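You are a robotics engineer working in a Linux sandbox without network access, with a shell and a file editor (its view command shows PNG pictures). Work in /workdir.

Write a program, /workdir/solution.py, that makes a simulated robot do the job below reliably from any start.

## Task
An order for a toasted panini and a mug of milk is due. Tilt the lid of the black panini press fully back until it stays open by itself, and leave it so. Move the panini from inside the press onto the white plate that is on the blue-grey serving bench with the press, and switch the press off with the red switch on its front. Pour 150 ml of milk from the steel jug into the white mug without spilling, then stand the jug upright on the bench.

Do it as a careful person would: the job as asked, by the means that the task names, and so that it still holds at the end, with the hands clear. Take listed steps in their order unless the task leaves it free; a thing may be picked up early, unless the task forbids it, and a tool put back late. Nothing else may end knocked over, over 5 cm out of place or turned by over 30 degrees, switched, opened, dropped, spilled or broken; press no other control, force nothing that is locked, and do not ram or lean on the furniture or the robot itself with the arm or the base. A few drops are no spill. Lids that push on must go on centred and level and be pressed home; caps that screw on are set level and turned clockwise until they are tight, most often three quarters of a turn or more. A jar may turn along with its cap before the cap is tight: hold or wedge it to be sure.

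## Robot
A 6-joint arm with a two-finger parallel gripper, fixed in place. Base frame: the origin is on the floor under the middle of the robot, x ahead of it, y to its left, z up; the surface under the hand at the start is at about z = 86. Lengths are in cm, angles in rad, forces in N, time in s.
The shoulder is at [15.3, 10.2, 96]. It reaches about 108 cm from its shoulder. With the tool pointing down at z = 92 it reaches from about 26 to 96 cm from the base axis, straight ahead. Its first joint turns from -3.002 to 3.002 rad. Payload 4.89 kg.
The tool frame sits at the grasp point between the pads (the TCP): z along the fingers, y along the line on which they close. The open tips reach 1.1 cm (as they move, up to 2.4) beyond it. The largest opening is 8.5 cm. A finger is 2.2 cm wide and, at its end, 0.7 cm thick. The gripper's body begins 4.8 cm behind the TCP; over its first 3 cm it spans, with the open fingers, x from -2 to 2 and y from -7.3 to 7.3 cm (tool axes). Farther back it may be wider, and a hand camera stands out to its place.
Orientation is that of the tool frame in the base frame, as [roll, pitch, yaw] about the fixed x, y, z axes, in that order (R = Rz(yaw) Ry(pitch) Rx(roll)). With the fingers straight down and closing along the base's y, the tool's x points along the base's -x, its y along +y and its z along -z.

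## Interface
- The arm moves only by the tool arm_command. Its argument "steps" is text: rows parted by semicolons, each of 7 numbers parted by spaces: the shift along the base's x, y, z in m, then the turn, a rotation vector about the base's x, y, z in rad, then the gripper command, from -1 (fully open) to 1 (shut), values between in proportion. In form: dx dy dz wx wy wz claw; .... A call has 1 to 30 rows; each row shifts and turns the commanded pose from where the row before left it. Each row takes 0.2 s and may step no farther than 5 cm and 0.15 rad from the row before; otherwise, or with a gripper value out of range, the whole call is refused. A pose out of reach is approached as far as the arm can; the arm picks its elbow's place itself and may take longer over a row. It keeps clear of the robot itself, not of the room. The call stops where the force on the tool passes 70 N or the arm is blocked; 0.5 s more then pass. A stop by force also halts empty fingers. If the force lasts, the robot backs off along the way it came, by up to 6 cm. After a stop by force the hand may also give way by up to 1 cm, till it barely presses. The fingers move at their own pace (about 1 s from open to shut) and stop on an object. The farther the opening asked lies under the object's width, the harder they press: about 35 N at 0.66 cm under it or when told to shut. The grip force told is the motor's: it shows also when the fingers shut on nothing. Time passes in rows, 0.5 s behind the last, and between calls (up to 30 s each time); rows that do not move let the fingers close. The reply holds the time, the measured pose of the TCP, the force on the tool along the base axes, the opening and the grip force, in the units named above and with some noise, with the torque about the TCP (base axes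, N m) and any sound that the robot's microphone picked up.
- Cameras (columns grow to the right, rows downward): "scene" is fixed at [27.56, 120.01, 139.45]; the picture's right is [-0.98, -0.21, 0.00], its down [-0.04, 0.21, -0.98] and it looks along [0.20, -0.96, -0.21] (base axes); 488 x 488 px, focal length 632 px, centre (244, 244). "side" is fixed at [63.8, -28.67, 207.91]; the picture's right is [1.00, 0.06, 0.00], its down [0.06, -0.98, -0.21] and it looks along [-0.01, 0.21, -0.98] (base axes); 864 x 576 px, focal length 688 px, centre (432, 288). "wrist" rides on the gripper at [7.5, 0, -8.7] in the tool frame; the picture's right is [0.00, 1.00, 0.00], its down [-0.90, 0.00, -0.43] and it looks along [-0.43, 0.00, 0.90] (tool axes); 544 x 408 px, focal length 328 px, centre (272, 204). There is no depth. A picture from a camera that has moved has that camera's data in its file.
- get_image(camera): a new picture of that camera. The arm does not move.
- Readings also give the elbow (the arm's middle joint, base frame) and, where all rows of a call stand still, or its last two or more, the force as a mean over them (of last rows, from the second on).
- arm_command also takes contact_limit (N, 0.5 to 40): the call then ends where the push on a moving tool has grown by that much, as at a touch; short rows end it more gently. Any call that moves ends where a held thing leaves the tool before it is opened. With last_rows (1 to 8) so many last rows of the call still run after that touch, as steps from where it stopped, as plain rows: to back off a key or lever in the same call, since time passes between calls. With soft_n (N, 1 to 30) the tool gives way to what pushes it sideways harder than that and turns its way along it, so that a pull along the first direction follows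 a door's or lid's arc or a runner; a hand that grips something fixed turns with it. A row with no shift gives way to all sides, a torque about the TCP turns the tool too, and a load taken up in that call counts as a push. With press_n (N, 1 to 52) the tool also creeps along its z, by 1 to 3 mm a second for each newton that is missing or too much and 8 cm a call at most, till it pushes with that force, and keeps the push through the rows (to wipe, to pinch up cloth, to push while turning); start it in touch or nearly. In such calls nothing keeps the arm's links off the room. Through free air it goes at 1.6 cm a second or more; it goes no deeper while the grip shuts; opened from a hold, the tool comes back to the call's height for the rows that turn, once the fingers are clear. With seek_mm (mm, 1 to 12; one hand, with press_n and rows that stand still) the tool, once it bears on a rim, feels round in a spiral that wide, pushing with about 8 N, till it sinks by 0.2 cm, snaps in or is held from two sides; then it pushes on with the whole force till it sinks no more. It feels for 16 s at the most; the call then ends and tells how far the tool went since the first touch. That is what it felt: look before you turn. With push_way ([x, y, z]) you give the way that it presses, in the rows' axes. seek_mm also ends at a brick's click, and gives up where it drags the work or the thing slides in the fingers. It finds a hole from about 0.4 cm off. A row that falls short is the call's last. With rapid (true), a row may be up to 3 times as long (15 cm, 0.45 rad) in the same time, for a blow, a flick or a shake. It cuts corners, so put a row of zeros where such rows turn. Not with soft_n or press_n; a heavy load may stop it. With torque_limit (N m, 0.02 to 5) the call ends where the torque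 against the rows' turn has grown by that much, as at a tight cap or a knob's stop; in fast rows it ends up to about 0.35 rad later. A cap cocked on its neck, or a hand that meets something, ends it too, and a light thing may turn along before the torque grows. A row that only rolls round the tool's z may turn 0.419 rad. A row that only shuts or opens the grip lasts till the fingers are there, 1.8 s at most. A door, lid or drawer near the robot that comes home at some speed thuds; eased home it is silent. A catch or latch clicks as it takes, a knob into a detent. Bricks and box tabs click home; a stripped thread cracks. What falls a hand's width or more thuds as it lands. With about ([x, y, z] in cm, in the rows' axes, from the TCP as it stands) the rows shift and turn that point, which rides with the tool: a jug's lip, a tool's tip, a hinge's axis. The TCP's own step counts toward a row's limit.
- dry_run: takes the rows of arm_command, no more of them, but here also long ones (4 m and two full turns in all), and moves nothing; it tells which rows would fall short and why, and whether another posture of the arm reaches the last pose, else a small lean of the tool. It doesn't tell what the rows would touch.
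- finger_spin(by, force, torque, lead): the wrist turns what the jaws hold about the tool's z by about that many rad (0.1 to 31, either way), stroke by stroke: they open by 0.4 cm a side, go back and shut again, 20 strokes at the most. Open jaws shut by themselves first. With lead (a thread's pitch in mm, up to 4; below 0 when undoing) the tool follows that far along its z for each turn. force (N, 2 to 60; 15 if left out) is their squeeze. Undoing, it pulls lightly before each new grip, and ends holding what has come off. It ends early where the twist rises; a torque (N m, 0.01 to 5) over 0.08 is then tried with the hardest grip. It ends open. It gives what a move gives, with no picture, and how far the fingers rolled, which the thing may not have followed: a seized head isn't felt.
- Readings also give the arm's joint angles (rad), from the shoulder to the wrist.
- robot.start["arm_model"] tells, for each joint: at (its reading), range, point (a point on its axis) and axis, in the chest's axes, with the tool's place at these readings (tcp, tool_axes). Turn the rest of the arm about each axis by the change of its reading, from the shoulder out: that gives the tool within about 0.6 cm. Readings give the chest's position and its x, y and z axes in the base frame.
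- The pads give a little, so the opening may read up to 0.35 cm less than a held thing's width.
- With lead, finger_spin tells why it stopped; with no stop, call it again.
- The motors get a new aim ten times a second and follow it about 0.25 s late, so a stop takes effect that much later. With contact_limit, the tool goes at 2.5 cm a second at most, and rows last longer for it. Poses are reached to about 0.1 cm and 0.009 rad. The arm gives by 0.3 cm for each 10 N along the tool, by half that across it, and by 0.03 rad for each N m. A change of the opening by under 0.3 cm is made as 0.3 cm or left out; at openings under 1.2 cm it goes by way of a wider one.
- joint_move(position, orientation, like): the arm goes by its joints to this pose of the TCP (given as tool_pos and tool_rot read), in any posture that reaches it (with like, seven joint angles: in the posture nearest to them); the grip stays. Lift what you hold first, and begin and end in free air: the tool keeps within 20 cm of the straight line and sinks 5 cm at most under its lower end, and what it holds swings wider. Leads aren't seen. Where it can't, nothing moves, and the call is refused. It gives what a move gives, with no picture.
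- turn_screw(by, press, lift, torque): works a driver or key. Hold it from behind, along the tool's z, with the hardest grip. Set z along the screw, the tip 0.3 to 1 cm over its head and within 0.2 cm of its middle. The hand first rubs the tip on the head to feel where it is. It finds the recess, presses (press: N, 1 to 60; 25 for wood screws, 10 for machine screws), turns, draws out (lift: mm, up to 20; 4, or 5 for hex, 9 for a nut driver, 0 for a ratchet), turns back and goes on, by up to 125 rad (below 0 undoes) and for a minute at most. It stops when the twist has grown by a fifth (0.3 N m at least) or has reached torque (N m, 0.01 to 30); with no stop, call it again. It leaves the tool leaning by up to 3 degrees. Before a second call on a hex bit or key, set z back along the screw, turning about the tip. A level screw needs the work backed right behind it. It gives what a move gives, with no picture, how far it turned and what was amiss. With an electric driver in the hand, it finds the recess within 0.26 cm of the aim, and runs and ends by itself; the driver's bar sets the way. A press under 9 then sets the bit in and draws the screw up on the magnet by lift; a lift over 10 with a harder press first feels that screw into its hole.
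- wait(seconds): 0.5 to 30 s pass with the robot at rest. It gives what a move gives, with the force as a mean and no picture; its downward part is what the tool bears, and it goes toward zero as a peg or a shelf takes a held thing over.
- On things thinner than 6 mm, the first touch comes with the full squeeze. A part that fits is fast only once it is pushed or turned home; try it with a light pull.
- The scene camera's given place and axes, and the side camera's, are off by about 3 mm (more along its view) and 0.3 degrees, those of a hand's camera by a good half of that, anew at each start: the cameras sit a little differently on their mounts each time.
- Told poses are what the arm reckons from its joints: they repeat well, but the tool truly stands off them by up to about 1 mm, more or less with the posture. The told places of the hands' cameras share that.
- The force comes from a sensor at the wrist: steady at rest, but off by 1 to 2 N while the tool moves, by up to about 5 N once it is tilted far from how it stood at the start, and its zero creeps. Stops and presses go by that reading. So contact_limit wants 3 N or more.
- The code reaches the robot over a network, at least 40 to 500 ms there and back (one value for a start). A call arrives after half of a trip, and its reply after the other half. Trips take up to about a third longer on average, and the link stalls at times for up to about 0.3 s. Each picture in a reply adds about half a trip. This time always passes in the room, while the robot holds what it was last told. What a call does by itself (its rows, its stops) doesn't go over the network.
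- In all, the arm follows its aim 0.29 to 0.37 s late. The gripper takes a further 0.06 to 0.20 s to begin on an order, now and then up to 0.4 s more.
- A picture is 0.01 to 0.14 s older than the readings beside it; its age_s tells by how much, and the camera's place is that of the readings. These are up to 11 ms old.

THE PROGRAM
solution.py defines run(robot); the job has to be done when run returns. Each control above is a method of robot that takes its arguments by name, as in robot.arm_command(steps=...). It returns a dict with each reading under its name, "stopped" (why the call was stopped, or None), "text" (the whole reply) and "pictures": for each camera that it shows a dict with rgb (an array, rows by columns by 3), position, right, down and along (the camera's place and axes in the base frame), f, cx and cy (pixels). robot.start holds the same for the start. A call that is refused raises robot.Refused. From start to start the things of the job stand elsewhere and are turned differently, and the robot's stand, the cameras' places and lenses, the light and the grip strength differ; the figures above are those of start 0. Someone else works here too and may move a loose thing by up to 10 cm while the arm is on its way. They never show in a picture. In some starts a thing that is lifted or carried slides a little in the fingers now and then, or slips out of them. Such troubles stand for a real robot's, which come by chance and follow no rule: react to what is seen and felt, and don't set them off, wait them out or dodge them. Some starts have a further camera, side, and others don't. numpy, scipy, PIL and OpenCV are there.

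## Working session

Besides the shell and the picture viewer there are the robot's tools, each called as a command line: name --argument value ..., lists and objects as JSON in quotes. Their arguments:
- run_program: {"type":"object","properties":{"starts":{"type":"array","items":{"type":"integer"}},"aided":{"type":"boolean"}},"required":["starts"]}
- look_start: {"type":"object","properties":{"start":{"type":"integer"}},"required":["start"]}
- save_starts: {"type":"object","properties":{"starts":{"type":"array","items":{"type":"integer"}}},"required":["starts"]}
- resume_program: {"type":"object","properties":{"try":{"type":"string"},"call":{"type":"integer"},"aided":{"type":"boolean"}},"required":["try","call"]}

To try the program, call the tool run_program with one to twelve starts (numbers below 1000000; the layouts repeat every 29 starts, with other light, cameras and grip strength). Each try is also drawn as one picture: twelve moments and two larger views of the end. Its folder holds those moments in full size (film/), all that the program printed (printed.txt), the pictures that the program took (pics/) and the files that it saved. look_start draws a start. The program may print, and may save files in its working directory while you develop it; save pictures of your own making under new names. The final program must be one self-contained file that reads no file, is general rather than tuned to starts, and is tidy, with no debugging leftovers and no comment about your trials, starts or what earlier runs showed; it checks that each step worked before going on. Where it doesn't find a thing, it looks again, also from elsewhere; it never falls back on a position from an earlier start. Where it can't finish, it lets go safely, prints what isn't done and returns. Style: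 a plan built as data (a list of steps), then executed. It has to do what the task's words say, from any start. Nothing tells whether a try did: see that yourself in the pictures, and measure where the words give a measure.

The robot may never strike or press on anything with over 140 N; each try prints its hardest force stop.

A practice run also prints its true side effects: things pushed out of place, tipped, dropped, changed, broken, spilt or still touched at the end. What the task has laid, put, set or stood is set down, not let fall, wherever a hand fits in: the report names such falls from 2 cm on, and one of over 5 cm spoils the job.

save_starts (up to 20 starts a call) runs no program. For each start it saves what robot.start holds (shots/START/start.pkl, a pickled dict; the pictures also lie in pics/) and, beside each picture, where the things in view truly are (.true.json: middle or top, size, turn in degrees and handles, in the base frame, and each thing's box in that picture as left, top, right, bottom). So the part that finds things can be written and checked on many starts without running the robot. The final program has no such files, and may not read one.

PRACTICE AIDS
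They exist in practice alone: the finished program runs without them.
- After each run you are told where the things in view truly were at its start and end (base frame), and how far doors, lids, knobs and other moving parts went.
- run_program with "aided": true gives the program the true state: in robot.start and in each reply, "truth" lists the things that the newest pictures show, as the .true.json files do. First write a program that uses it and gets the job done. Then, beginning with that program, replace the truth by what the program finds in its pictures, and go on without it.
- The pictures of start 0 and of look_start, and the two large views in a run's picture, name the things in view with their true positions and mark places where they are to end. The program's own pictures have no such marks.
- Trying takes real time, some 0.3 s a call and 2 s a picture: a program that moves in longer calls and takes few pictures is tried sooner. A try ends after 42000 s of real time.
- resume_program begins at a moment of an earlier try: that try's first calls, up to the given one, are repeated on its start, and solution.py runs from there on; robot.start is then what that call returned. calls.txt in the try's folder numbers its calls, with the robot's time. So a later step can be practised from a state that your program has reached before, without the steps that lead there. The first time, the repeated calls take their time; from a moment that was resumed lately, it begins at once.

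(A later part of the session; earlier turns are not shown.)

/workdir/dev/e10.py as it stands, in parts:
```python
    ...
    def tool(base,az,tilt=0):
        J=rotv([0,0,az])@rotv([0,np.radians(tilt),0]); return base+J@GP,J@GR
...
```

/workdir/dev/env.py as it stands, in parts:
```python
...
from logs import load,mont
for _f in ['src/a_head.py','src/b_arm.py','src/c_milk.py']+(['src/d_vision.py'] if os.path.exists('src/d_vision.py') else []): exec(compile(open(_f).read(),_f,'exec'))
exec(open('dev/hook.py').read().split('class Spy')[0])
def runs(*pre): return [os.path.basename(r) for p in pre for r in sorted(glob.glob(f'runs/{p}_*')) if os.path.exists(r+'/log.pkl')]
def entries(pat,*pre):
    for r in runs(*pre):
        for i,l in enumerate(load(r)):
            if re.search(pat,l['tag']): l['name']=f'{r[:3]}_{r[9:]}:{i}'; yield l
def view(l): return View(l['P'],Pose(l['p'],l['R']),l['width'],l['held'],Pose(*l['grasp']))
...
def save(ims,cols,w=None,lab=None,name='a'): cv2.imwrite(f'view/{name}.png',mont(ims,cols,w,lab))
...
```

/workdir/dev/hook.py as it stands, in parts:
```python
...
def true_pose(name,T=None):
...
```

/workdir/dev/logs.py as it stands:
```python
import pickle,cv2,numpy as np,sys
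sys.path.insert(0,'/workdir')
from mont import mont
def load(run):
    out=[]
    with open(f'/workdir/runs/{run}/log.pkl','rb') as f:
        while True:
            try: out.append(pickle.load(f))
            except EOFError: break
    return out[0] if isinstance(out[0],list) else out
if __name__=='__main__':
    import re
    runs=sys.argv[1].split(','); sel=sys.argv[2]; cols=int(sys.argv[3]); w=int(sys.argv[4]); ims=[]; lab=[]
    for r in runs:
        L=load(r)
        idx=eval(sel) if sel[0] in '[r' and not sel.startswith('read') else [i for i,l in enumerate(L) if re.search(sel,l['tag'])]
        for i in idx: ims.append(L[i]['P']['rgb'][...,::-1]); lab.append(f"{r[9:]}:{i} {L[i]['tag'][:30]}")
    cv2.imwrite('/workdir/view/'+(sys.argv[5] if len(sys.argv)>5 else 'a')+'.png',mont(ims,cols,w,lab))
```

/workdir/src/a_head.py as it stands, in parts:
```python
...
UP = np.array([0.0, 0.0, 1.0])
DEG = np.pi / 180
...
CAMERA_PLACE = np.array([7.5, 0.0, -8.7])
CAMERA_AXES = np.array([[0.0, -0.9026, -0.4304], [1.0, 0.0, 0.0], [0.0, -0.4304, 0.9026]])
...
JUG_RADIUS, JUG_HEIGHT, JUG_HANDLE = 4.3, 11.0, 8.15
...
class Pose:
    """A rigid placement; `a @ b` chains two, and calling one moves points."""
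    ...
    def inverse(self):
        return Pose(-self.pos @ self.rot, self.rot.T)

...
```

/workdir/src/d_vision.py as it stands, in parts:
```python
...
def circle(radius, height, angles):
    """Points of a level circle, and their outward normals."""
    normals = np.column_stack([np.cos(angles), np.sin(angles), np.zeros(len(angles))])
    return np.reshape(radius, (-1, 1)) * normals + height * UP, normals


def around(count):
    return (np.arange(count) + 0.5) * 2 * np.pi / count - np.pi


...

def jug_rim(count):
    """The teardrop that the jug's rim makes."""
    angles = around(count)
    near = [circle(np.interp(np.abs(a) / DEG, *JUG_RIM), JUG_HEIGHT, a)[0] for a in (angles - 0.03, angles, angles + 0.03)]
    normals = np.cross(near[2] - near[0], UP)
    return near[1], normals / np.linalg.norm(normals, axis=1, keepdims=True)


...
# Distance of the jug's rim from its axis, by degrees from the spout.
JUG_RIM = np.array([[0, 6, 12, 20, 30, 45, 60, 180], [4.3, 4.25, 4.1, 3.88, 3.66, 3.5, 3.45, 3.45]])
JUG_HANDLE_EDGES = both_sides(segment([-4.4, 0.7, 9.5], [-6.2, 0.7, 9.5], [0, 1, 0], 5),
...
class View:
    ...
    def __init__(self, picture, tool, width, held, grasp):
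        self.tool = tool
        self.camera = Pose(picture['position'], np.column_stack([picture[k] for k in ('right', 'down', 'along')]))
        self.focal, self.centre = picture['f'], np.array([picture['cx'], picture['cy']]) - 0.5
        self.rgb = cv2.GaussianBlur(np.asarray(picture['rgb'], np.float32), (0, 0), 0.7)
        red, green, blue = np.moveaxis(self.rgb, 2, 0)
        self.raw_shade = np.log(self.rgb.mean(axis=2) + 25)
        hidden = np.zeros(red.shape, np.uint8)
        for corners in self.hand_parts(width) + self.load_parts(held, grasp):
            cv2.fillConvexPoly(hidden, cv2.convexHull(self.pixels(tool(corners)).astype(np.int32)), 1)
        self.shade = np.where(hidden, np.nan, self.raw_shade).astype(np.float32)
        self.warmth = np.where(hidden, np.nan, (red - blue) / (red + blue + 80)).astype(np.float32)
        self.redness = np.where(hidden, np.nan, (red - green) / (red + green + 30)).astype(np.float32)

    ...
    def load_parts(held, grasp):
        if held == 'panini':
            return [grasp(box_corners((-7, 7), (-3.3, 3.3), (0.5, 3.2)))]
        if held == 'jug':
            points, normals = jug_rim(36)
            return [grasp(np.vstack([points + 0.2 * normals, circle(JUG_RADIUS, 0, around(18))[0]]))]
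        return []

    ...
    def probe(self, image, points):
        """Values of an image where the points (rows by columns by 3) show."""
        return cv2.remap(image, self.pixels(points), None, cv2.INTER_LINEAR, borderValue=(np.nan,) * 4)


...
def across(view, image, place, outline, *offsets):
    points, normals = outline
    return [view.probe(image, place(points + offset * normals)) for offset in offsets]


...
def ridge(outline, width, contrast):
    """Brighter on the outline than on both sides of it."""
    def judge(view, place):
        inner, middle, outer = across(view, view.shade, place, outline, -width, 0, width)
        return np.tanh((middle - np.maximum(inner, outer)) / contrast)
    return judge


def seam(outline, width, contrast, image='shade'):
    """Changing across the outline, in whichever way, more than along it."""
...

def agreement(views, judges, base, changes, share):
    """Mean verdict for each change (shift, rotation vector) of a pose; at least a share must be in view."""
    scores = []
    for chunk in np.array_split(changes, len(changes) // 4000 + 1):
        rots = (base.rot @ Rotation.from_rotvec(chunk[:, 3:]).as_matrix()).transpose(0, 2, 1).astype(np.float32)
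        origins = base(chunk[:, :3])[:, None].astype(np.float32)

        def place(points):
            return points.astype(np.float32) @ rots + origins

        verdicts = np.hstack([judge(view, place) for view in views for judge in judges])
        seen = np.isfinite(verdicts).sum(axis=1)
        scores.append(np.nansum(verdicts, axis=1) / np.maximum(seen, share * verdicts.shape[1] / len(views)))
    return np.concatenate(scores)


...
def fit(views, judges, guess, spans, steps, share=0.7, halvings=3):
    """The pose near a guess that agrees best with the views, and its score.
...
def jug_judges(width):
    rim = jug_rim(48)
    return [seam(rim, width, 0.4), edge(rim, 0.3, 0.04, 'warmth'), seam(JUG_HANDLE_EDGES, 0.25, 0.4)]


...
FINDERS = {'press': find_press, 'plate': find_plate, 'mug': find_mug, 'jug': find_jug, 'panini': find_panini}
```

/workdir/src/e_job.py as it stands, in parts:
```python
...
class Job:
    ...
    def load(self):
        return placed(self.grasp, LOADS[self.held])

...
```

```bash
cd /workdir && cat > dev/t_rim.py <<'E'
exec(open('/workdir/dev/env.py').read())
np.set_printoptions(linewidth=220,precision=3,suppress=True)
def rim_at(angles):
    near = [circle(np.interp(np.abs(a) / DEG, *JUG_RIM), JUG_HEIGHT, a)[0] for a in (angles - 0.03, angles, angles + 0.03)]
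    normals = np.cross(near[2] - near[0], UP)
    return near[1], normals / np.linalg.norm(normals, axis=1, keepdims=True)
E=[]
for l in entries('^(read_jug|bring|stand_jug)','014','015'):
    if l['width']<7.745: continue
    v=view(l); v.shade=v.raw_shade.astype(np.float32); E.append([l,v,v.tool@Pose(*l['grasp'])])
A=np.linspace(-100,100,81)*DEG
JUG_RIM=np.array([np.arange(0,105,5.),[4.45,4.4,4.27,4.05,3.85,3.68,3.57,3.5,3.47]+[3.45]*12])
for it in range(5):
    R=[];D=[];I=[]
    for e in E:
        l,v,g=e; o=rim_at(A)
        w=.12 if it==0 else .07
        p,s=fit([v],[ridge(o,w,.2)],g,(.45,.3,.6,0,0,4*DEG) if it==0 else (.1,.1,.2,0,0,2*DEG),(.04,.04,.1,0,0,2*DEG),halvings=3); e[2]=p
        offs=np.arange(-.25,.251,.005)
        pr=np.array([ridge((o[0]+d*o[1],o[1]),.06,.2)(v,lambda q:p(q)[None].astype(np.float32))[0] for d in offs])
        R.append(pr); D.append([*(p.pos-(v.tool@Pose(*l['grasp'])).pos)@p.rot,s])
        o2=rim_at(np.linspace(-110,110,441)*DEG); I.append(v.probe(v.rgb,p(o2[0][None]+offs[:,None,None]*o2[1][None])))
    M=np.nanmean(R,0); M=(M+M[:,::-1])/2; M=cv2.GaussianBlur(M,(0,0),1)
    d=offs[M.argmax(0)][40::2]; nr=np.einsum('ij,ij->i',o[1],np.column_stack([np.cos(A),np.sin(A),0*A]))[40::2]
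    JUG_RIM[1]+=d/nr; print(np.mean(D,0),np.std(D,0)); print(JUG_RIM[1])
for e,d in zip(E,D): print(e[0]['name'],np.array(d).round(2),end=' | ')
save([np.nan_to_num(i[...,::-1]*1.4).clip(0,255).astype(np.uint8) for i in [np.nanmean(I,0)]+I[:23]],4)
E
python3 dev/t_rim.py
```

```text
[-0.01  -0.006 -0.029  0.438] [0.117 0.166 0.356 0.138]
[4.46  4.41  4.259 4.056 3.867 3.691 3.575 3.51  3.475 3.455 3.45  3.45  3.45  3.445 3.45  3.45  3.445 3.44  3.445 3.455 3.615]
[-0.012 -0.004 -0.028  0.417] [0.116 0.166 0.343 0.151]
[4.47  4.41  4.259 4.062 3.873 3.696 3.575 3.505 3.475 3.455 3.45  3.45  3.45  3.445 3.45  3.45  3.445 3.44  3.445 3.455 3.62 ]
[-0.012 -0.005 -0.031  0.423] [0.113 0.165 0.342 0.154]
[4.47  4.41  4.259 4.062 3.873 3.702 3.575 3.505 3.475 3.46  3.455 3.45  3.45  3.445 3.45  3.45  3.445 3.445 3.445 3.455 3.879]
[-0.016 -0.004 -0.026  0.427] [0.114 0.164 0.349 0.157]
[4.475 4.41  4.259 4.067 3.873 3.702 3.575 3.505 3.475 3.46  3.455 3.45  3.45  3.445 3.45  3.45  3.445 3.445 3.45  3.455 3.879]
[-0.017 -0.005 -0.027  0.429] [0.113 0.164 0.351 0.157]
[4.475 4.41  4.259 4.067 3.873 3.707 3.575 3.505 3.475 3.46  3.455 3.45  3.45  3.45  3.45  3.45  3.45  3.445 3.45  3.455 3.879]
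014_1:23 [ 0.05 -0.15 -0.01  0.58] | 014_1:24 [-0.04 -0.27 -0.34  0.57] | 014_1:26 [-0.04 -0.29 -0.35  0.52] | 014_1:28 [ 0.07 -0.16 -0.01  0.64] | 014_28:19 [-0.21  0.02 -0.06  0.57] | 014_28:20 [-0.06  0.12  0.52  0.19] | 014_28:22 [-0.06  0.13  0.42  0.19] | 014_28:24 [-0.23  0.03 -0.09  0.6 ] | 014_4:21 [-0.03  0.17 -0.06  0.62] | 014_4:22 [ 0.02 -0.08  0.64  0.27] | 014_4:24 [ 0.   -0.06  0.7   0.26] | 014_4:26 [-0.03  0.17 -0.04  0.6 ] | 015_29:19 [-0.1   0.07 -0.3   0.47] | 015_37:19 [ 0.05  0.04 -0.02  0.36] | 015_37:20 [-0.11  0.2  -0.53  0.47] | 015_40:19 [ 0.23 -0.17  0.21  0.59] | 015_40:20 [ 0.14 -0.14  0.34  0.3 ] | 015_40:22 [-0.02  0.02 -0.09  0.38] | 015_40:24 [ 0.17 -0.2   0.19  0.6 ] | 015_42:19 [0.01 0.04 0.18 0.21] | 015_42:20 [-0.04 -0.15 -0.65  0.23] | 015_42:22 [-0.06  0.06  0.4   0.18] | 015_42:24 [0.04 0.03 0.07 0.24] | 015_47:19 [-0.04 -0.17 -0.42  0.57] | 015_47:20 [ 0.05 -0.19 -0.16  0.56] | 015_47:22 [-0.   -0.18 -0.16  0.63] | 015_47:24 [-0.08 -0.18 -0.5   0.51] | 015_50:19 [ 0.03  0.32 -0.09  0.4 ] | 015_50:20 [0.06 0.22 0.06 0.3 ] | 015_50:22 [0.06 0.18 0.39 0.25] | 015_50:24 [0.11 0.26 0.02 0.38] | 015_53:19 [-0.13  0.19 -0.58  0.35] | 015_53:20 [-0.36 -0.04 -0.56  0.57] | 
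```

View /workdir/view/a.png

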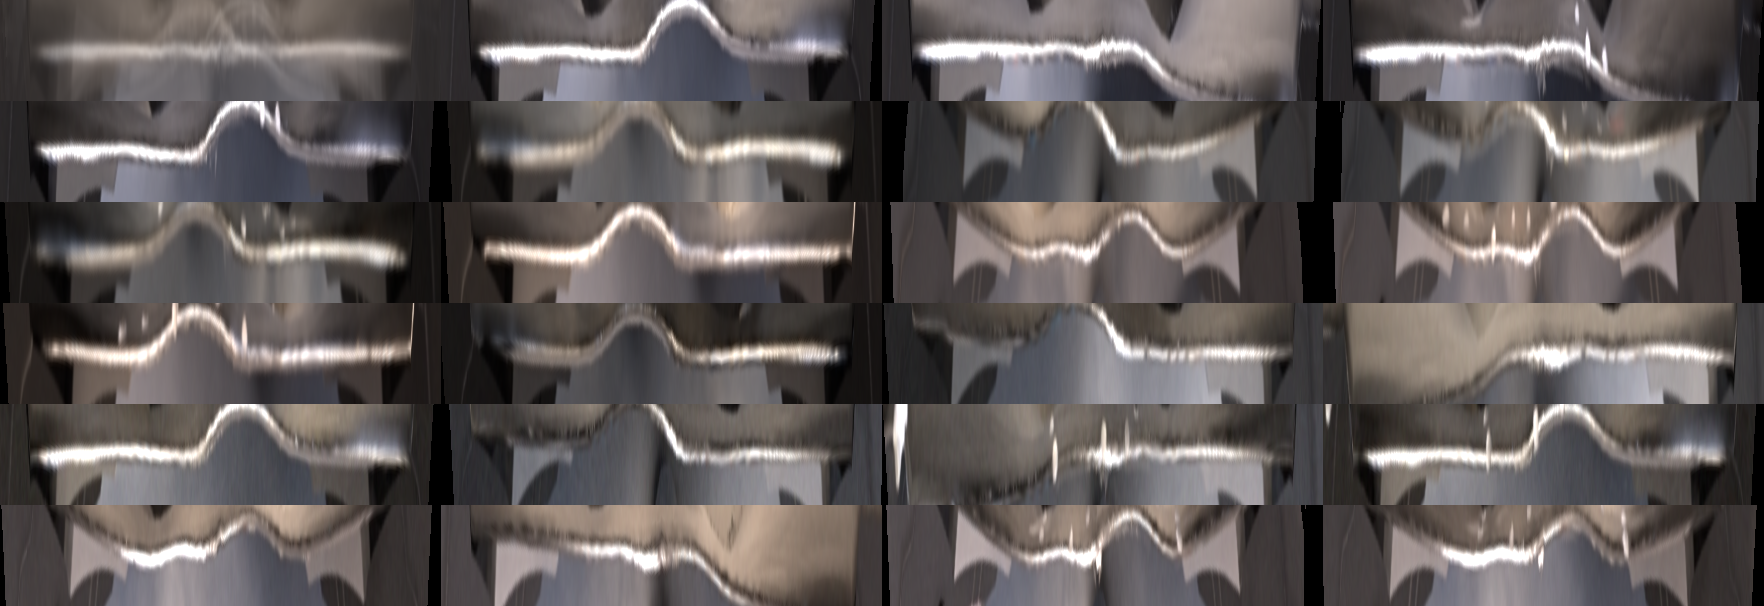

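```bash
cd /workdir && python3 - <<'E'
s=open('dev/t_rim.py').read()
s=s.replace("[4.45,4.4,4.27,4.05,3.85,3.68,3.57,3.5,3.47]","[4.25,4.2,4.1,3.95,3.8,3.67,3.57,3.5,3.47]")
s=s.replace("A=np.linspace(-100","""def band(o,w,c=.25):
    def judge(view,place):
        v=across(view,view.shade,place,o,*(w*np.array([-1,-.5,0,.5,1])))
        d=np.abs(np.diff(v,axis=0)); return np.tanh((.6*d[0]+d[1]+d[2]+.6*d[3])/c/2)
    return judge
A=np.linspace(-100""")
s=s.replace("[ridge(o,w,.2)]","[band(o,w)]").replace("ridge((o[0]+d*o[1],o[1]),.06,.2)","band((o[0]+d*o[1],o[1]),.07)").replace("w=.12 if it==0 else .07","w=.12 if it==0 else .07").replace("np.linspace(-100,100,81)","np.linspace(-85,85,69)").replace("[40::2]","[34::2]").replace("np.arange(0,105,5.)","np.arange(0,90,5.)").replace("[3.45]*12","[3.45]*9").replace("(0,0),1)","(0,0),sigmaX=1,sigmaY=4)")
open('dev/t_rim.py','w').write(s)
E
python3 dev/t_rim.py
```

```text
[ 0.054 -0.011 -0.071  0.91 ] [0.116 0.11  0.234 0.048]
[4.335 4.277 4.132 3.945 3.767 3.622 3.518 3.465 3.445 3.43  3.43  3.43  3.435 3.445 3.45  3.455 3.465 3.465]
[ 0.058 -0.007 -0.066  0.886] [0.125 0.104 0.232 0.054]
[4.335 4.282 4.132 3.939 3.756 3.617 3.513 3.459 3.445 3.43  3.43  3.43  3.435 3.445 3.445 3.455 3.47  3.47 ]
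[ 0.06  -0.009 -0.068  0.887] [0.125 0.105 0.234 0.053]
[4.335 4.282 4.132 3.939 3.756 3.617 3.513 3.459 3.44  3.43  3.43  3.43  3.435 3.445 3.445 3.455 3.47  3.47 ]
[ 0.06  -0.009 -0.069  0.887] [0.125 0.105 0.235 0.053]
[4.335 4.282 4.132 3.939 3.756 3.617 3.513 3.459 3.44  3.43  3.43  3.43  3.435 3.445 3.445 3.455 3.47  3.47 ]
[ 0.06  -0.009 -0.07   0.887] [0.125 0.105 0.235 0.053]
[4.335 4.282 4.132 3.939 3.756 3.617 3.513 3.459 3.44  3.43  3.43  3.43  3.435 3.445 3.445 3.455 3.47  3.47 ]
014_1:23 [ 0.06 -0.15  0.1   0.95] | 014_1:24 [ 0.1  -0.11 -0.1   0.91] | 014_1:26 [ 0.1  -0.13 -0.07  0.94] | 014_1:28 [ 0.08 -0.14  0.    0.96] | 014_28:19 [-0.2  -0.    0.01  0.85] | 014_28:20 [-0.01  0.14 -0.14  0.78] | 014_28:22 [-0.01  0.13 -0.09  0.74] | 014_28:24 [-0.28  0.05  0.05  0.87] | 014_4:21 [ 0.01  0.19 -0.01  0.97] | 014_4:22 [ 0.14 -0.06 -0.1   0.82] | 014_4:24 [ 0.1  -0.02 -0.14  0.86] | 014_4:26 [ 0.04  0.16 -0.09  0.97] | 015_29:19 [-0.06  0.07 -0.32  0.93] | 015_37:19 [ 0.05  0.06 -0.22  0.81] | 015_37:20 [ 0.01  0.05 -0.14  0.86] | 015_40:19 [ 0.22 -0.14  0.26  0.95] | 015_40:20 [ 0.09 -0.12  0.24  0.88] | 015_40:22 [ 0.08 -0.15  0.21  0.86] | 015_40:24 [ 0.2  -0.17  0.16  0.95] | 015_42:19 [ 0.08  0.01 -0.51  0.85] | 015_42:20 [ 0.12  0.05 -0.5   0.88] | 015_42:22 [ 0.09  0.06 -0.54  0.88] | 015_42:24 [ 0.13  0.06 -0.47  0.86] | 015_47:19 [ 0.05 -0.02 -0.15  0.92] | 015_47:20 [ 0.07 -0.2  -0.16  0.89] | 015_47:22 [ 0.01 -0.16 -0.09  0.9 ] | 015_47:24 [ 0.01 -0.04 -0.16  0.94] | 015_50:19 [0.26 0.09 0.31 0.85] | 015_50:20 [0.21 0.04 0.24 0.91] | 015_50:22 [0.22 0.   0.28 0.9 ] | 015_50:24 [0.25 0.07 0.27 0.84] | 015_53:19 [-0.01  0.01 -0.29  0.88] | 015_53:20 [-0.26  0.06 -0.16  0.9 ] | 
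```

View /workdir/view/a.png

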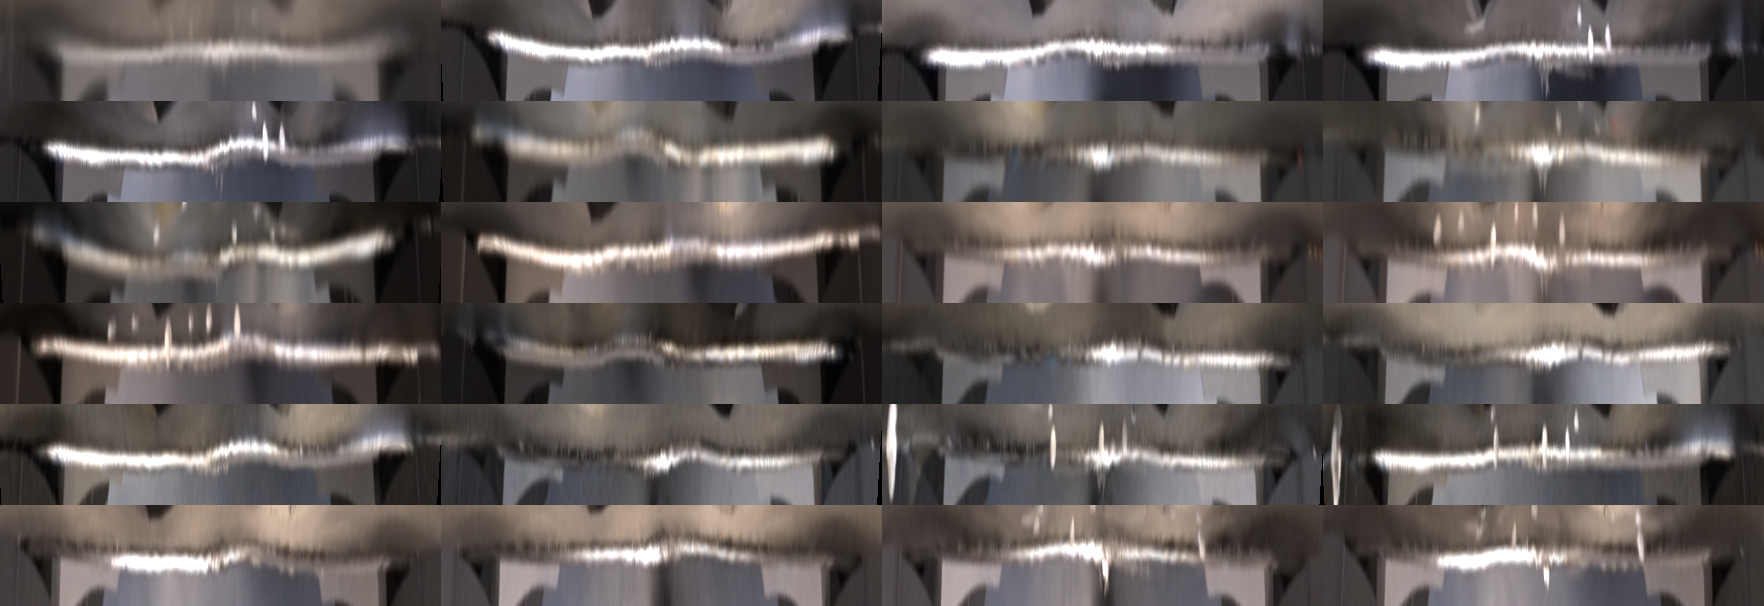

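```bash
cd /workdir && python3 - <<'E'
exec(open('dev/env.py').read())
np.set_printoptions(linewidth=220,precision=3,suppress=True)
for r in ['014_start28','014_start4','015_start53','015_start42']:
  for i,l in enumerate(load(r)):
    if i in (0,4,7,13,17,19,20,21,22,24):
        v=view(l); c=v.tool.inverse()@v.camera
        print(r[9:],i,c.pos,Rotation.from_matrix(CAMERA_AXES.T@c.rot).as_rotvec()/DEG,l['P']['f'],l['P']['cx'],l['P']['cy'],round(v.tool.yaw/DEG))
E
```

```text
28 0 [ 7.427 -0.1   -8.744] [-0.152  0.077  0.049] 327.7 272.0 204.0 180
28 4 [ 7.429 -0.096 -8.752] [-0.211 -0.101 -0.035] 327.7 272.0 204.0 180
28 7 [ 7.617 -0.074 -8.677] [-0.086 -0.085  0.046] 327.7 272.0 204.0 -90
28 13 [ 7.442 -0.096 -8.715] [-0.124  0.023 -0.003] 327.7 272.0 204.0 -180
28 17 [ 7.432 -0.08  -8.791] [ 0.013  0.049 -0.062] 327.7 272.0 204.0 -180
28 19 [ 7.406  0.015 -8.796] [-0.007 -0.002  0.068] 327.7 272.0 204.0 141
28 20 [ 7.55  -0.123 -8.703] [ 0.056 -0.004 -0.019] 327.7 272.0 204.0 -98
28 21 [ 7.565 -0.107 -8.741] [-0.017  0.024 -0.119] 327.7 272.0 204.0 -98
28 22 [ 7.548 -0.113 -8.726] [ 0.08  -0.078  0.041] 327.7 272.0 204.0 -98
28 24 [ 7.39   0.001 -8.791] [-0.06  -0.021 -0.027] 327.7 272.0 204.0 141
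4 0 [ 7.597 -0.024 -8.669] [ 0.02  -0.111 -0.042] 327.7 272.0 204.0 180
4 4 [ 7.632 -0.043 -8.707] [ 0.015 -0.164 -0.057] 327.7 272.0 204.0 -180
4 7 [ 7.54   0.123 -8.754] [0.057 0.049 0.001] 327.7 272.0 204.0 -90
4 13 [ 7.615 -0.054 -8.729] [ 0.051 -0.09   0.091] 327.7 272.0 204.0 -180
4 17 [ 7.584 -0.031 -8.76 ] [ 0.132 -0.127 -0.038] 327.7 272.0 204.0 180
4 19 [ 7.607 -0.088 -8.692] [ 0.069 -0.027  0.053] 327.7 272.0 204.0 -180
4 20 [ 7.427 -0.044 -8.718] [-0.11  -0.044 -0.   ] 327.7 272.0 204.0 67
4 21 [ 7.453 -0.065 -8.738] [-0.162 -0.002  0.019] 327.7 272.0 204.0 67
4 22 [ 7.52   0.135 -8.752] [ 0.108  0.057 -0.049] 327.7 272.0 204.0 -76
4 24 [ 7.514  0.112 -8.744] [0.16  0.046 0.013] 327.7 272.0 204.0 -76
53 0 [ 7.634 -0.109 -8.654] [-0.083  0.083  0.096] 327.7 272.0 204.0 -180
53 4 [ 7.624 -0.108 -8.705] [-0.055  0.04   0.165] 327.7 272.0 204.0 180
53 7 [ 7.608  0.107 -8.698] [-0.102 -0.021  0.128] 327.7 272.0 204.0 -90
53 13 [ 7.662 -0.09  -8.744] [-0.139  0.033  0.165] 327.7 272.0 204.0 180
53 17 [ 7.558 -0.115 -8.686] [0.053 0.085 0.112] 327.7 272.0 204.0 -180
53 19 [ 7.584  0.105 -8.677] [-0.069  0.026  0.133] 327.7 272.0 204.0 -107
53 20 [ 7.367  0.031 -8.767] [-0.043 -0.008  0.115] 327.7 272.0 204.0 21
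53 21 [ 7.391  0.023 -8.681] [ 0.099 -0.029  0.013] 327.7 272.0 204.0 21
53 22 [ 7.366  0.069 -8.748] [ 0.041 -0.046  0.064] 327.7 272.0 204.0 21
53 24 [ 7.615  0.054 -8.69 ] [-0.035  0.011  0.112] 327.7 272.0 204.0 -107
42 0 [ 7.458 -0.003 -8.757] [ 0.04   0.101 -0.005] 327.7 272.0 204.0 -180
42 4 [ 7.41   0.032 -8.75 ] [0.13  0.091 0.093] 327.7 272.0 204.0 -180
42 7 [ 7.501 -0.11  -8.726] [-0.103  0.083  0.038] 327.7 272.0 204.0 -90
42 13 [ 7.412  0.038 -8.724] [0.076 0.106 0.068] 327.7 272.0 204.0 180
42 17 [ 7.42   0.033 -8.764] [ 0.116  0.173 -0.025] 327.7 272.0 204.0 180
42 19 [ 7.522 -0.045 -8.683] [-0.111 -0.013  0.051] 327.7 272.0 204.0 -41
42 20 [ 7.526 -0.079 -8.728] [-0.105  0.049  0.024] 327.7 272.0 204.0 -66
42 21 [ 7.529 -0.047 -8.704] [-0.103  0.081  0.007] 327.7 272.0 204.0 -66
42 22 [ 7.488 -0.083 -8.734] [-0.087 -0.014 -0.031] 327.7 272.0 204.0 -66
42 24 [ 7.554 -0.07  -8.69 ] [-0.125 -0.002  0.026] 327.7 272.0 204.0 -41
```

```bash
cd /workdir && python3 - <<'E'
exec(open('dev/env.py').read())
np.set_printoptions(linewidth=220,precision=3,suppress=True)
for r in runs('014','015'):
    L=load(r); A=[];b=[];Br=[]
    for l in L:
        v=view(l); c=v.tool.inverse()@v.camera
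        A.append(np.hstack([np.eye(3),v.tool.rot.T])); b.append(c.pos); Br.append(Rotation.from_matrix(c.rot@CAMERA_AXES.T).as_rotvec()/DEG)
    A=np.vstack(A); x=np.linalg.lstsq(A,np.concatenate(b),rcond=None); y=np.linalg.lstsq(A,np.concatenate(Br),rcond=None)
    print(r[9:],x[0],np.sqrt(x[1]/len(A)),y[0],np.sqrt(y[1]/len(A)),L[0]['P']['f'])
for mode in ('told','nominal'):
    out={}
    for name,pat in (('plate','^locate:plate<serve'),('mug','^(locate:mug<pour|bring)'),('jug','^(locate:jug<take|take_jug)')):
        for l in entries(pat,'014','015'):
            v=view(l); t=true_pose(name,l['truth'])
            if mode=='nominal': v.camera=v.tool@Pose(CAMERA_PLACE,CAMERA_AXES)
            p=FINDERS[name]([v],t,2.,{})
            out.setdefault(name+l['tag'][:4],[]).append((p.pos-t.pos)[:2])
    print(mode,{k:(np.mean(v,0).round(2).tolist(),np.std(v,0).round(2).tolist()) for k,v in out.items()})
E
```

```text
1 [ 7.513 -0.003 -8.767  0.089 -0.024 -0.041] [0.03] [-0.015  0.009  0.013  0.026  0.045  0.008] [0.063] 327.7
23 [ 7.51   0.    -8.722  0.054 -0.099  0.014] [0.019] [0.    0.008 0.018 0.017 0.012 0.002] [0.046] 327.7
28 [ 7.502  0.001 -8.723  0.097 -0.086  0.013] [0.023] [-0.001 -0.002 -0.015 -0.021 -0.046 -0.009] [0.056] 327.7
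4 [ 7.506 -0.003 -8.715 -0.104 -0.042  0.015] [0.018] [ 0.001  0.018 -0.014 -0.087  0.066 -0.026] [0.048] 327.7
29 [ 7.505 -0.004 -8.717 -0.006 -0.094  0.013] [0.02] [-0.005 -0.002  0.026  0.015 -0.025 -0.05 ] [0.05] 327.7
37 [ 7.499  0.    -8.721  0.043 -0.097  0.008] [0.027] [ 0.014  0.034  0.006 -0.087  0.08  -0.023] [0.077] 327.7
40 [ 7.505  0.001 -8.708  0.075  0.029  0.023] [0.037] [ 0.044 -0.002 -0.15  -0.041  0.028 -0.117] [0.097] 327.7
42 [ 7.509  0.002 -8.749  0.085  0.017 -0.024] [0.019] [-0.007  0.016 -0.016  0.113  0.088 -0.02 ] [0.038] 327.7
47 [ 7.52   0.008 -8.764  0.033  0.104 -0.033] [0.03] [-0.001 -0.007  0.058 -0.035 -0.015  0.073] [0.087] 327.7
48 [ 7.499  0.006 -8.722 -0.005 -0.132  0.016] [0.026] [ 0.017  0.009 -0.057 -0.063 -0.024 -0.078] [0.06] 327.7
50 [ 7.515  0.011 -8.731 -0.026 -0.092 -0.006] [0.029] [ 0.022 -0.005 -0.013  0.174 -0.02  -0.098] [0.066] 327.7
53 [ 7.502  0.002 -8.741 -0.104 -0.086 -0.012] [0.024] [-0.018  0.026  0.082  0.063  0.015  0.004] [0.072] 327.7
told {'plateloca': ([0.04, -0.0], [0.12, 0.19]), 'mugloca': ([0.05, -0.07], [0.12, 0.17]), 'mugbrin': ([0.0, -0.07], [0.16, 0.1]), 'jugloca': ([0.06, 0.02], [0.14, 0.19]), 'jugtake': ([0.03, -0.07], [0.16, 0.17])}
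nominal {'plateloca': ([0.08, 0.05], [0.09, 0.18]), 'mugloca': ([0.05, -0.04], [0.08, 0.15]), 'mugbrin': ([-0.01, -0.02], [0.16, 0.09]), 'jugloca': ([0.0, 0.04], [0.13, 0.16]), 'jugtake': ([0.01, -0.04], [0.16, 0.15])}
```

```bash
cd /workdir && python3 - <<'E'
s=open('src/d_vision.py').read()
s=s.replace("""        self.camera = Pose(picture['position'], np.column_stack([picture[k] for k in ('right', 'down', 'along')]))
""","""        self.camera = tool @ Pose(CAMERA_PLACE, CAMERA_AXES)
""")
s=s.replace("""        self.raw_shade = np.log(self.rgb.mean(axis=2) + 25)
""","""        self.bare_shade = np.log(self.rgb.mean(axis=2) + 25)
""").replace("self.raw_shade","self.bare_shade")
s=s.replace("JUG_RIM = np.array([[0, 6, 12, 20, 30, 45, 60, 180], [4.3, 4.25, 4.1, 3.88, 3.66, 3.5, 3.45, 3.45]])",
"JUG_RIM = np.array([[0, 5, 10, 15, 20, 25, 30, 35, 45, 180], [4.35, 4.3, 4.15, 3.96, 3.77, 3.63, 3.53, 3.47, 3.44, 3.44]])")
s=s.replace('''def jug_rim(count):
    """The teardrop that the jug's rim makes."""
    angles = around(count)
''','''def jug_rim(angles):
    """The teardrop that the jug's rim makes, at angles from the spout."""
''').replace("jug_rim(36)","jug_rim(around(36))").replace("jug_rim(48)","jug_rim(around(48))")
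s=s.replace('''def agreement(''','''def streak(outline, width, contrast):
    """A thin line or an edge of any kind, also on what the hand holds."""
    def judge(view, place):
        steps = np.abs(np.diff(across(view, view.bare_shade, place, outline, *np.linspace(-width, width, 5)), axis=0))
        return np.tanh(np.tensordot([0.3, 0.5, 0.5, 0.3], steps, 1) / contrast)
    return judge


def agreement(''')
open('src/d_vision.py','w').write(s)
E
cat > dev/t_level.py <<'E'
exec(open('/workdir/dev/env.py').read())
np.set_printoptions(linewidth=220,precision=2,suppress=True)
RIM=jug_rim(np.linspace(-85,85,69)*DEG)
I=[];lab=[]
A=np.linspace(80,280,101)*DEG
for l in entries('^(read_jug|bring|stand_jug)','014','015'):
    if l['width']<7.745: continue
    v=view(l); g=v.tool@Pose(*l['grasp'])
    p,s=fit([v],[streak(RIM,.12,.25)],g,(.4,.3,.6,0,0,4*DEG),(.05,.05,.15,0,0,2*DEG),halvings=1)
    p,s=fit([v],[streak(RIM,.07,.25)],p,(.04,.04,.1,0,0,1*DEG),(.02,.02,.05,0,0,1*DEG),halvings=2)
    best=(-1,)
    for r in np.arange(3.2,4.3,.02):
        o=circle(r,0,A)
        q,sc=fit([v],[seam(o,.08,.15,'bare_shade')],p@Pose([0,0,4]),(0,.1,3,0,0,0),(0,.05,.04,0,0,0),halvings=0)
        if sc>best[0]: best=(sc,r,p.inverse()(q.pos),q)
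    print(l['name'],l['tag'][:14],(p.pos-g.pos)@p.rot,round(s,2),'| %.2f r=%.2f'%best[:2],best[2])
    o=circle(best[1],0,np.linspace(60,300,480)*DEG); offs=np.arange(-.6,.601,.015)
    I.append(np.nan_to_num(v.probe(v.rgb,best[3](o[0][None]+offs[:,None,None]*o[1][None]))[...,::-1]*1.4).clip(0,255).astype(np.uint8)); lab.append(l['name'])
save(I,4,None,lab)
E
python3 dev/t_level.py
```

```text
014_1:23 read_jug<g<tak [-0.01 -0.09  0.05] 0.95 | 0.64 r=4.02 [0.   0.   3.92]
014_1:24 bring_jug_to_m [ 0.01 -0.1   0.  ] 0.92 | 0.65 r=4.00 [0.   0.   4.08]
014_1:26 read_jug<g<pou [ 0.01 -0.11  0.01] 0.94 | 0.68 r=4.14 [ 0.  -0.   1.6]
014_1:28 stand_jug [ 0.02 -0.11 -0.05] 0.96 | 0.66 r=4.12 [-0.    0.    1.72]
014_28:19 read_jug<g<tak [-0.1   0.03  0.08] 0.85 | 0.86 r=4.00 [0.   0.   3.96]
014_28:20 bring_jug_to_m [-0.11  0.02 -0.03] 0.77 | 0.62 r=3.84 [0.   0.05 4.32]
014_28:22 read_jug<g<pou [-0.09  0.01 -0.05] 0.73 | 0.64 r=4.04 [0.   0.05 1.72]
014_28:24 stand_jug [-0.12  0.04  0.02] 0.88 | 0.78 r=4.16 [-0.   0.   1.4]
014_4:21 read_jug<g<tak [ 0.07  0.11 -0.05] 0.97 | 0.76 r=3.96 [ 0.   -0.05  4.12]
014_4:22 bring_jug_to_m [ 0.1   0.09 -0.08] 0.81 | 0.61 r=3.98 [0.   0.   4.16]
014_4:24 read_jug<g<pou [ 0.08  0.09 -0.15] 0.86 | 0.57 r=4.14 [0.  0.  1.6]
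014_4:26 stand_jug [ 0.08  0.09 -0.1 ] 0.97 | 0.80 r=4.14 [ 0.   -0.05  1.52]
015_29:19 read_jug<g<tak [-0.02 -0.01 -0.35] 0.93 | 0.79 r=3.96 [-0.    0.05  4.12]
015_37:19 read_jug<g<tak [-0.07 -0.03 -0.14] 0.81 | 0.51 r=3.92 [0.   0.05 4.2 ]
015_37:20 bring_jug_to_m [-0.08 -0.02 -0.14] 0.85 | 0.55 r=3.96 [ 0.   -0.    4.08]
015_40:19 read_jug<g<tak [ 0.11 -0.15  0.34] 0.95 | 0.59 r=4.12 [ 0.   -0.    3.72]
015_40:20 bring_jug_to_m [ 0.12 -0.18  0.26] 0.88 | 0.61 r=3.86 [0.   0.   4.28]
015_40:22 read_jug<g<pou [ 0.12 -0.16  0.25] 0.86 | 0.64 r=4.18 [ 0.   -0.05  1.92]
015_40:24 stand_jug [ 0.11 -0.18  0.26] 0.95 | 0.62 r=4.18 [0.   0.   1.88]
015_42:19 read_jug<g<tak [ 0.03 -0.03 -0.4 ] 0.85 | 0.50 r=4.02 [0.   0.05 3.96]
015_42:20 bring_jug_to_m [ 0.09 -0.02 -0.47] 0.89 | 0.46 r=3.78 [-0.    0.05  4.96]
015_42:22 read_jug<g<pou [ 0.09 -0.03 -0.49] 0.88 | 0.60 r=4.10 [-0.    0.05  1.48]
015_42:24 stand_jug [ 0.08 -0.01 -0.45] 0.86 | 0.55 r=4.10 [0.   0.05 1.44]
015_47:19 read_jug<g<tak [-0.02 -0.12 -0.04] 0.92 | 0.53 r=4.02 [-0.    0.05  4.12]
015_47:20 bring_jug_to_m [-0.01 -0.08  0.02] 0.9 | 0.81 r=3.96 [0.  0.  4.2]
015_47:22 read_jug<g<pou [-0.03 -0.11 -0.2 ] 0.9 | 0.81 r=4.20 [0.   0.   1.92]
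015_47:24 stand_jug [-0.07 -0.1  -0.14] 0.94 | 0.54 r=4.16 [-0.    0.    1.88]
015_50:19 read_jug<g<tak [0.09 0.07 0.44] 0.83 | 0.71 r=4.02 [0.  0.  4.2]
015_50:20 bring_jug_to_m [0.12 0.07 0.29] 0.91 | 0.59 r=3.94 [-0.   -0.    4.48]
015_50:22 read_jug<g<pou [0.13 0.05 0.32] 0.89 | 0.66 r=4.06 [0.   0.   1.72]
015_50:24 stand_jug [0.12 0.08 0.35] 0.84 | 0.81 r=4.18 [0.   0.   1.36]
015_53:19 read_jug<g<tak [-0.09  0.13 -0.29] 0.86 | 0.70 r=3.80 [0.   0.05 4.52]
015_53:20 bring_jug_to_m [-0.1   0.11 -0.22] 0.91 | 0.59 r=4.00 [0.   0.   4.08]
```

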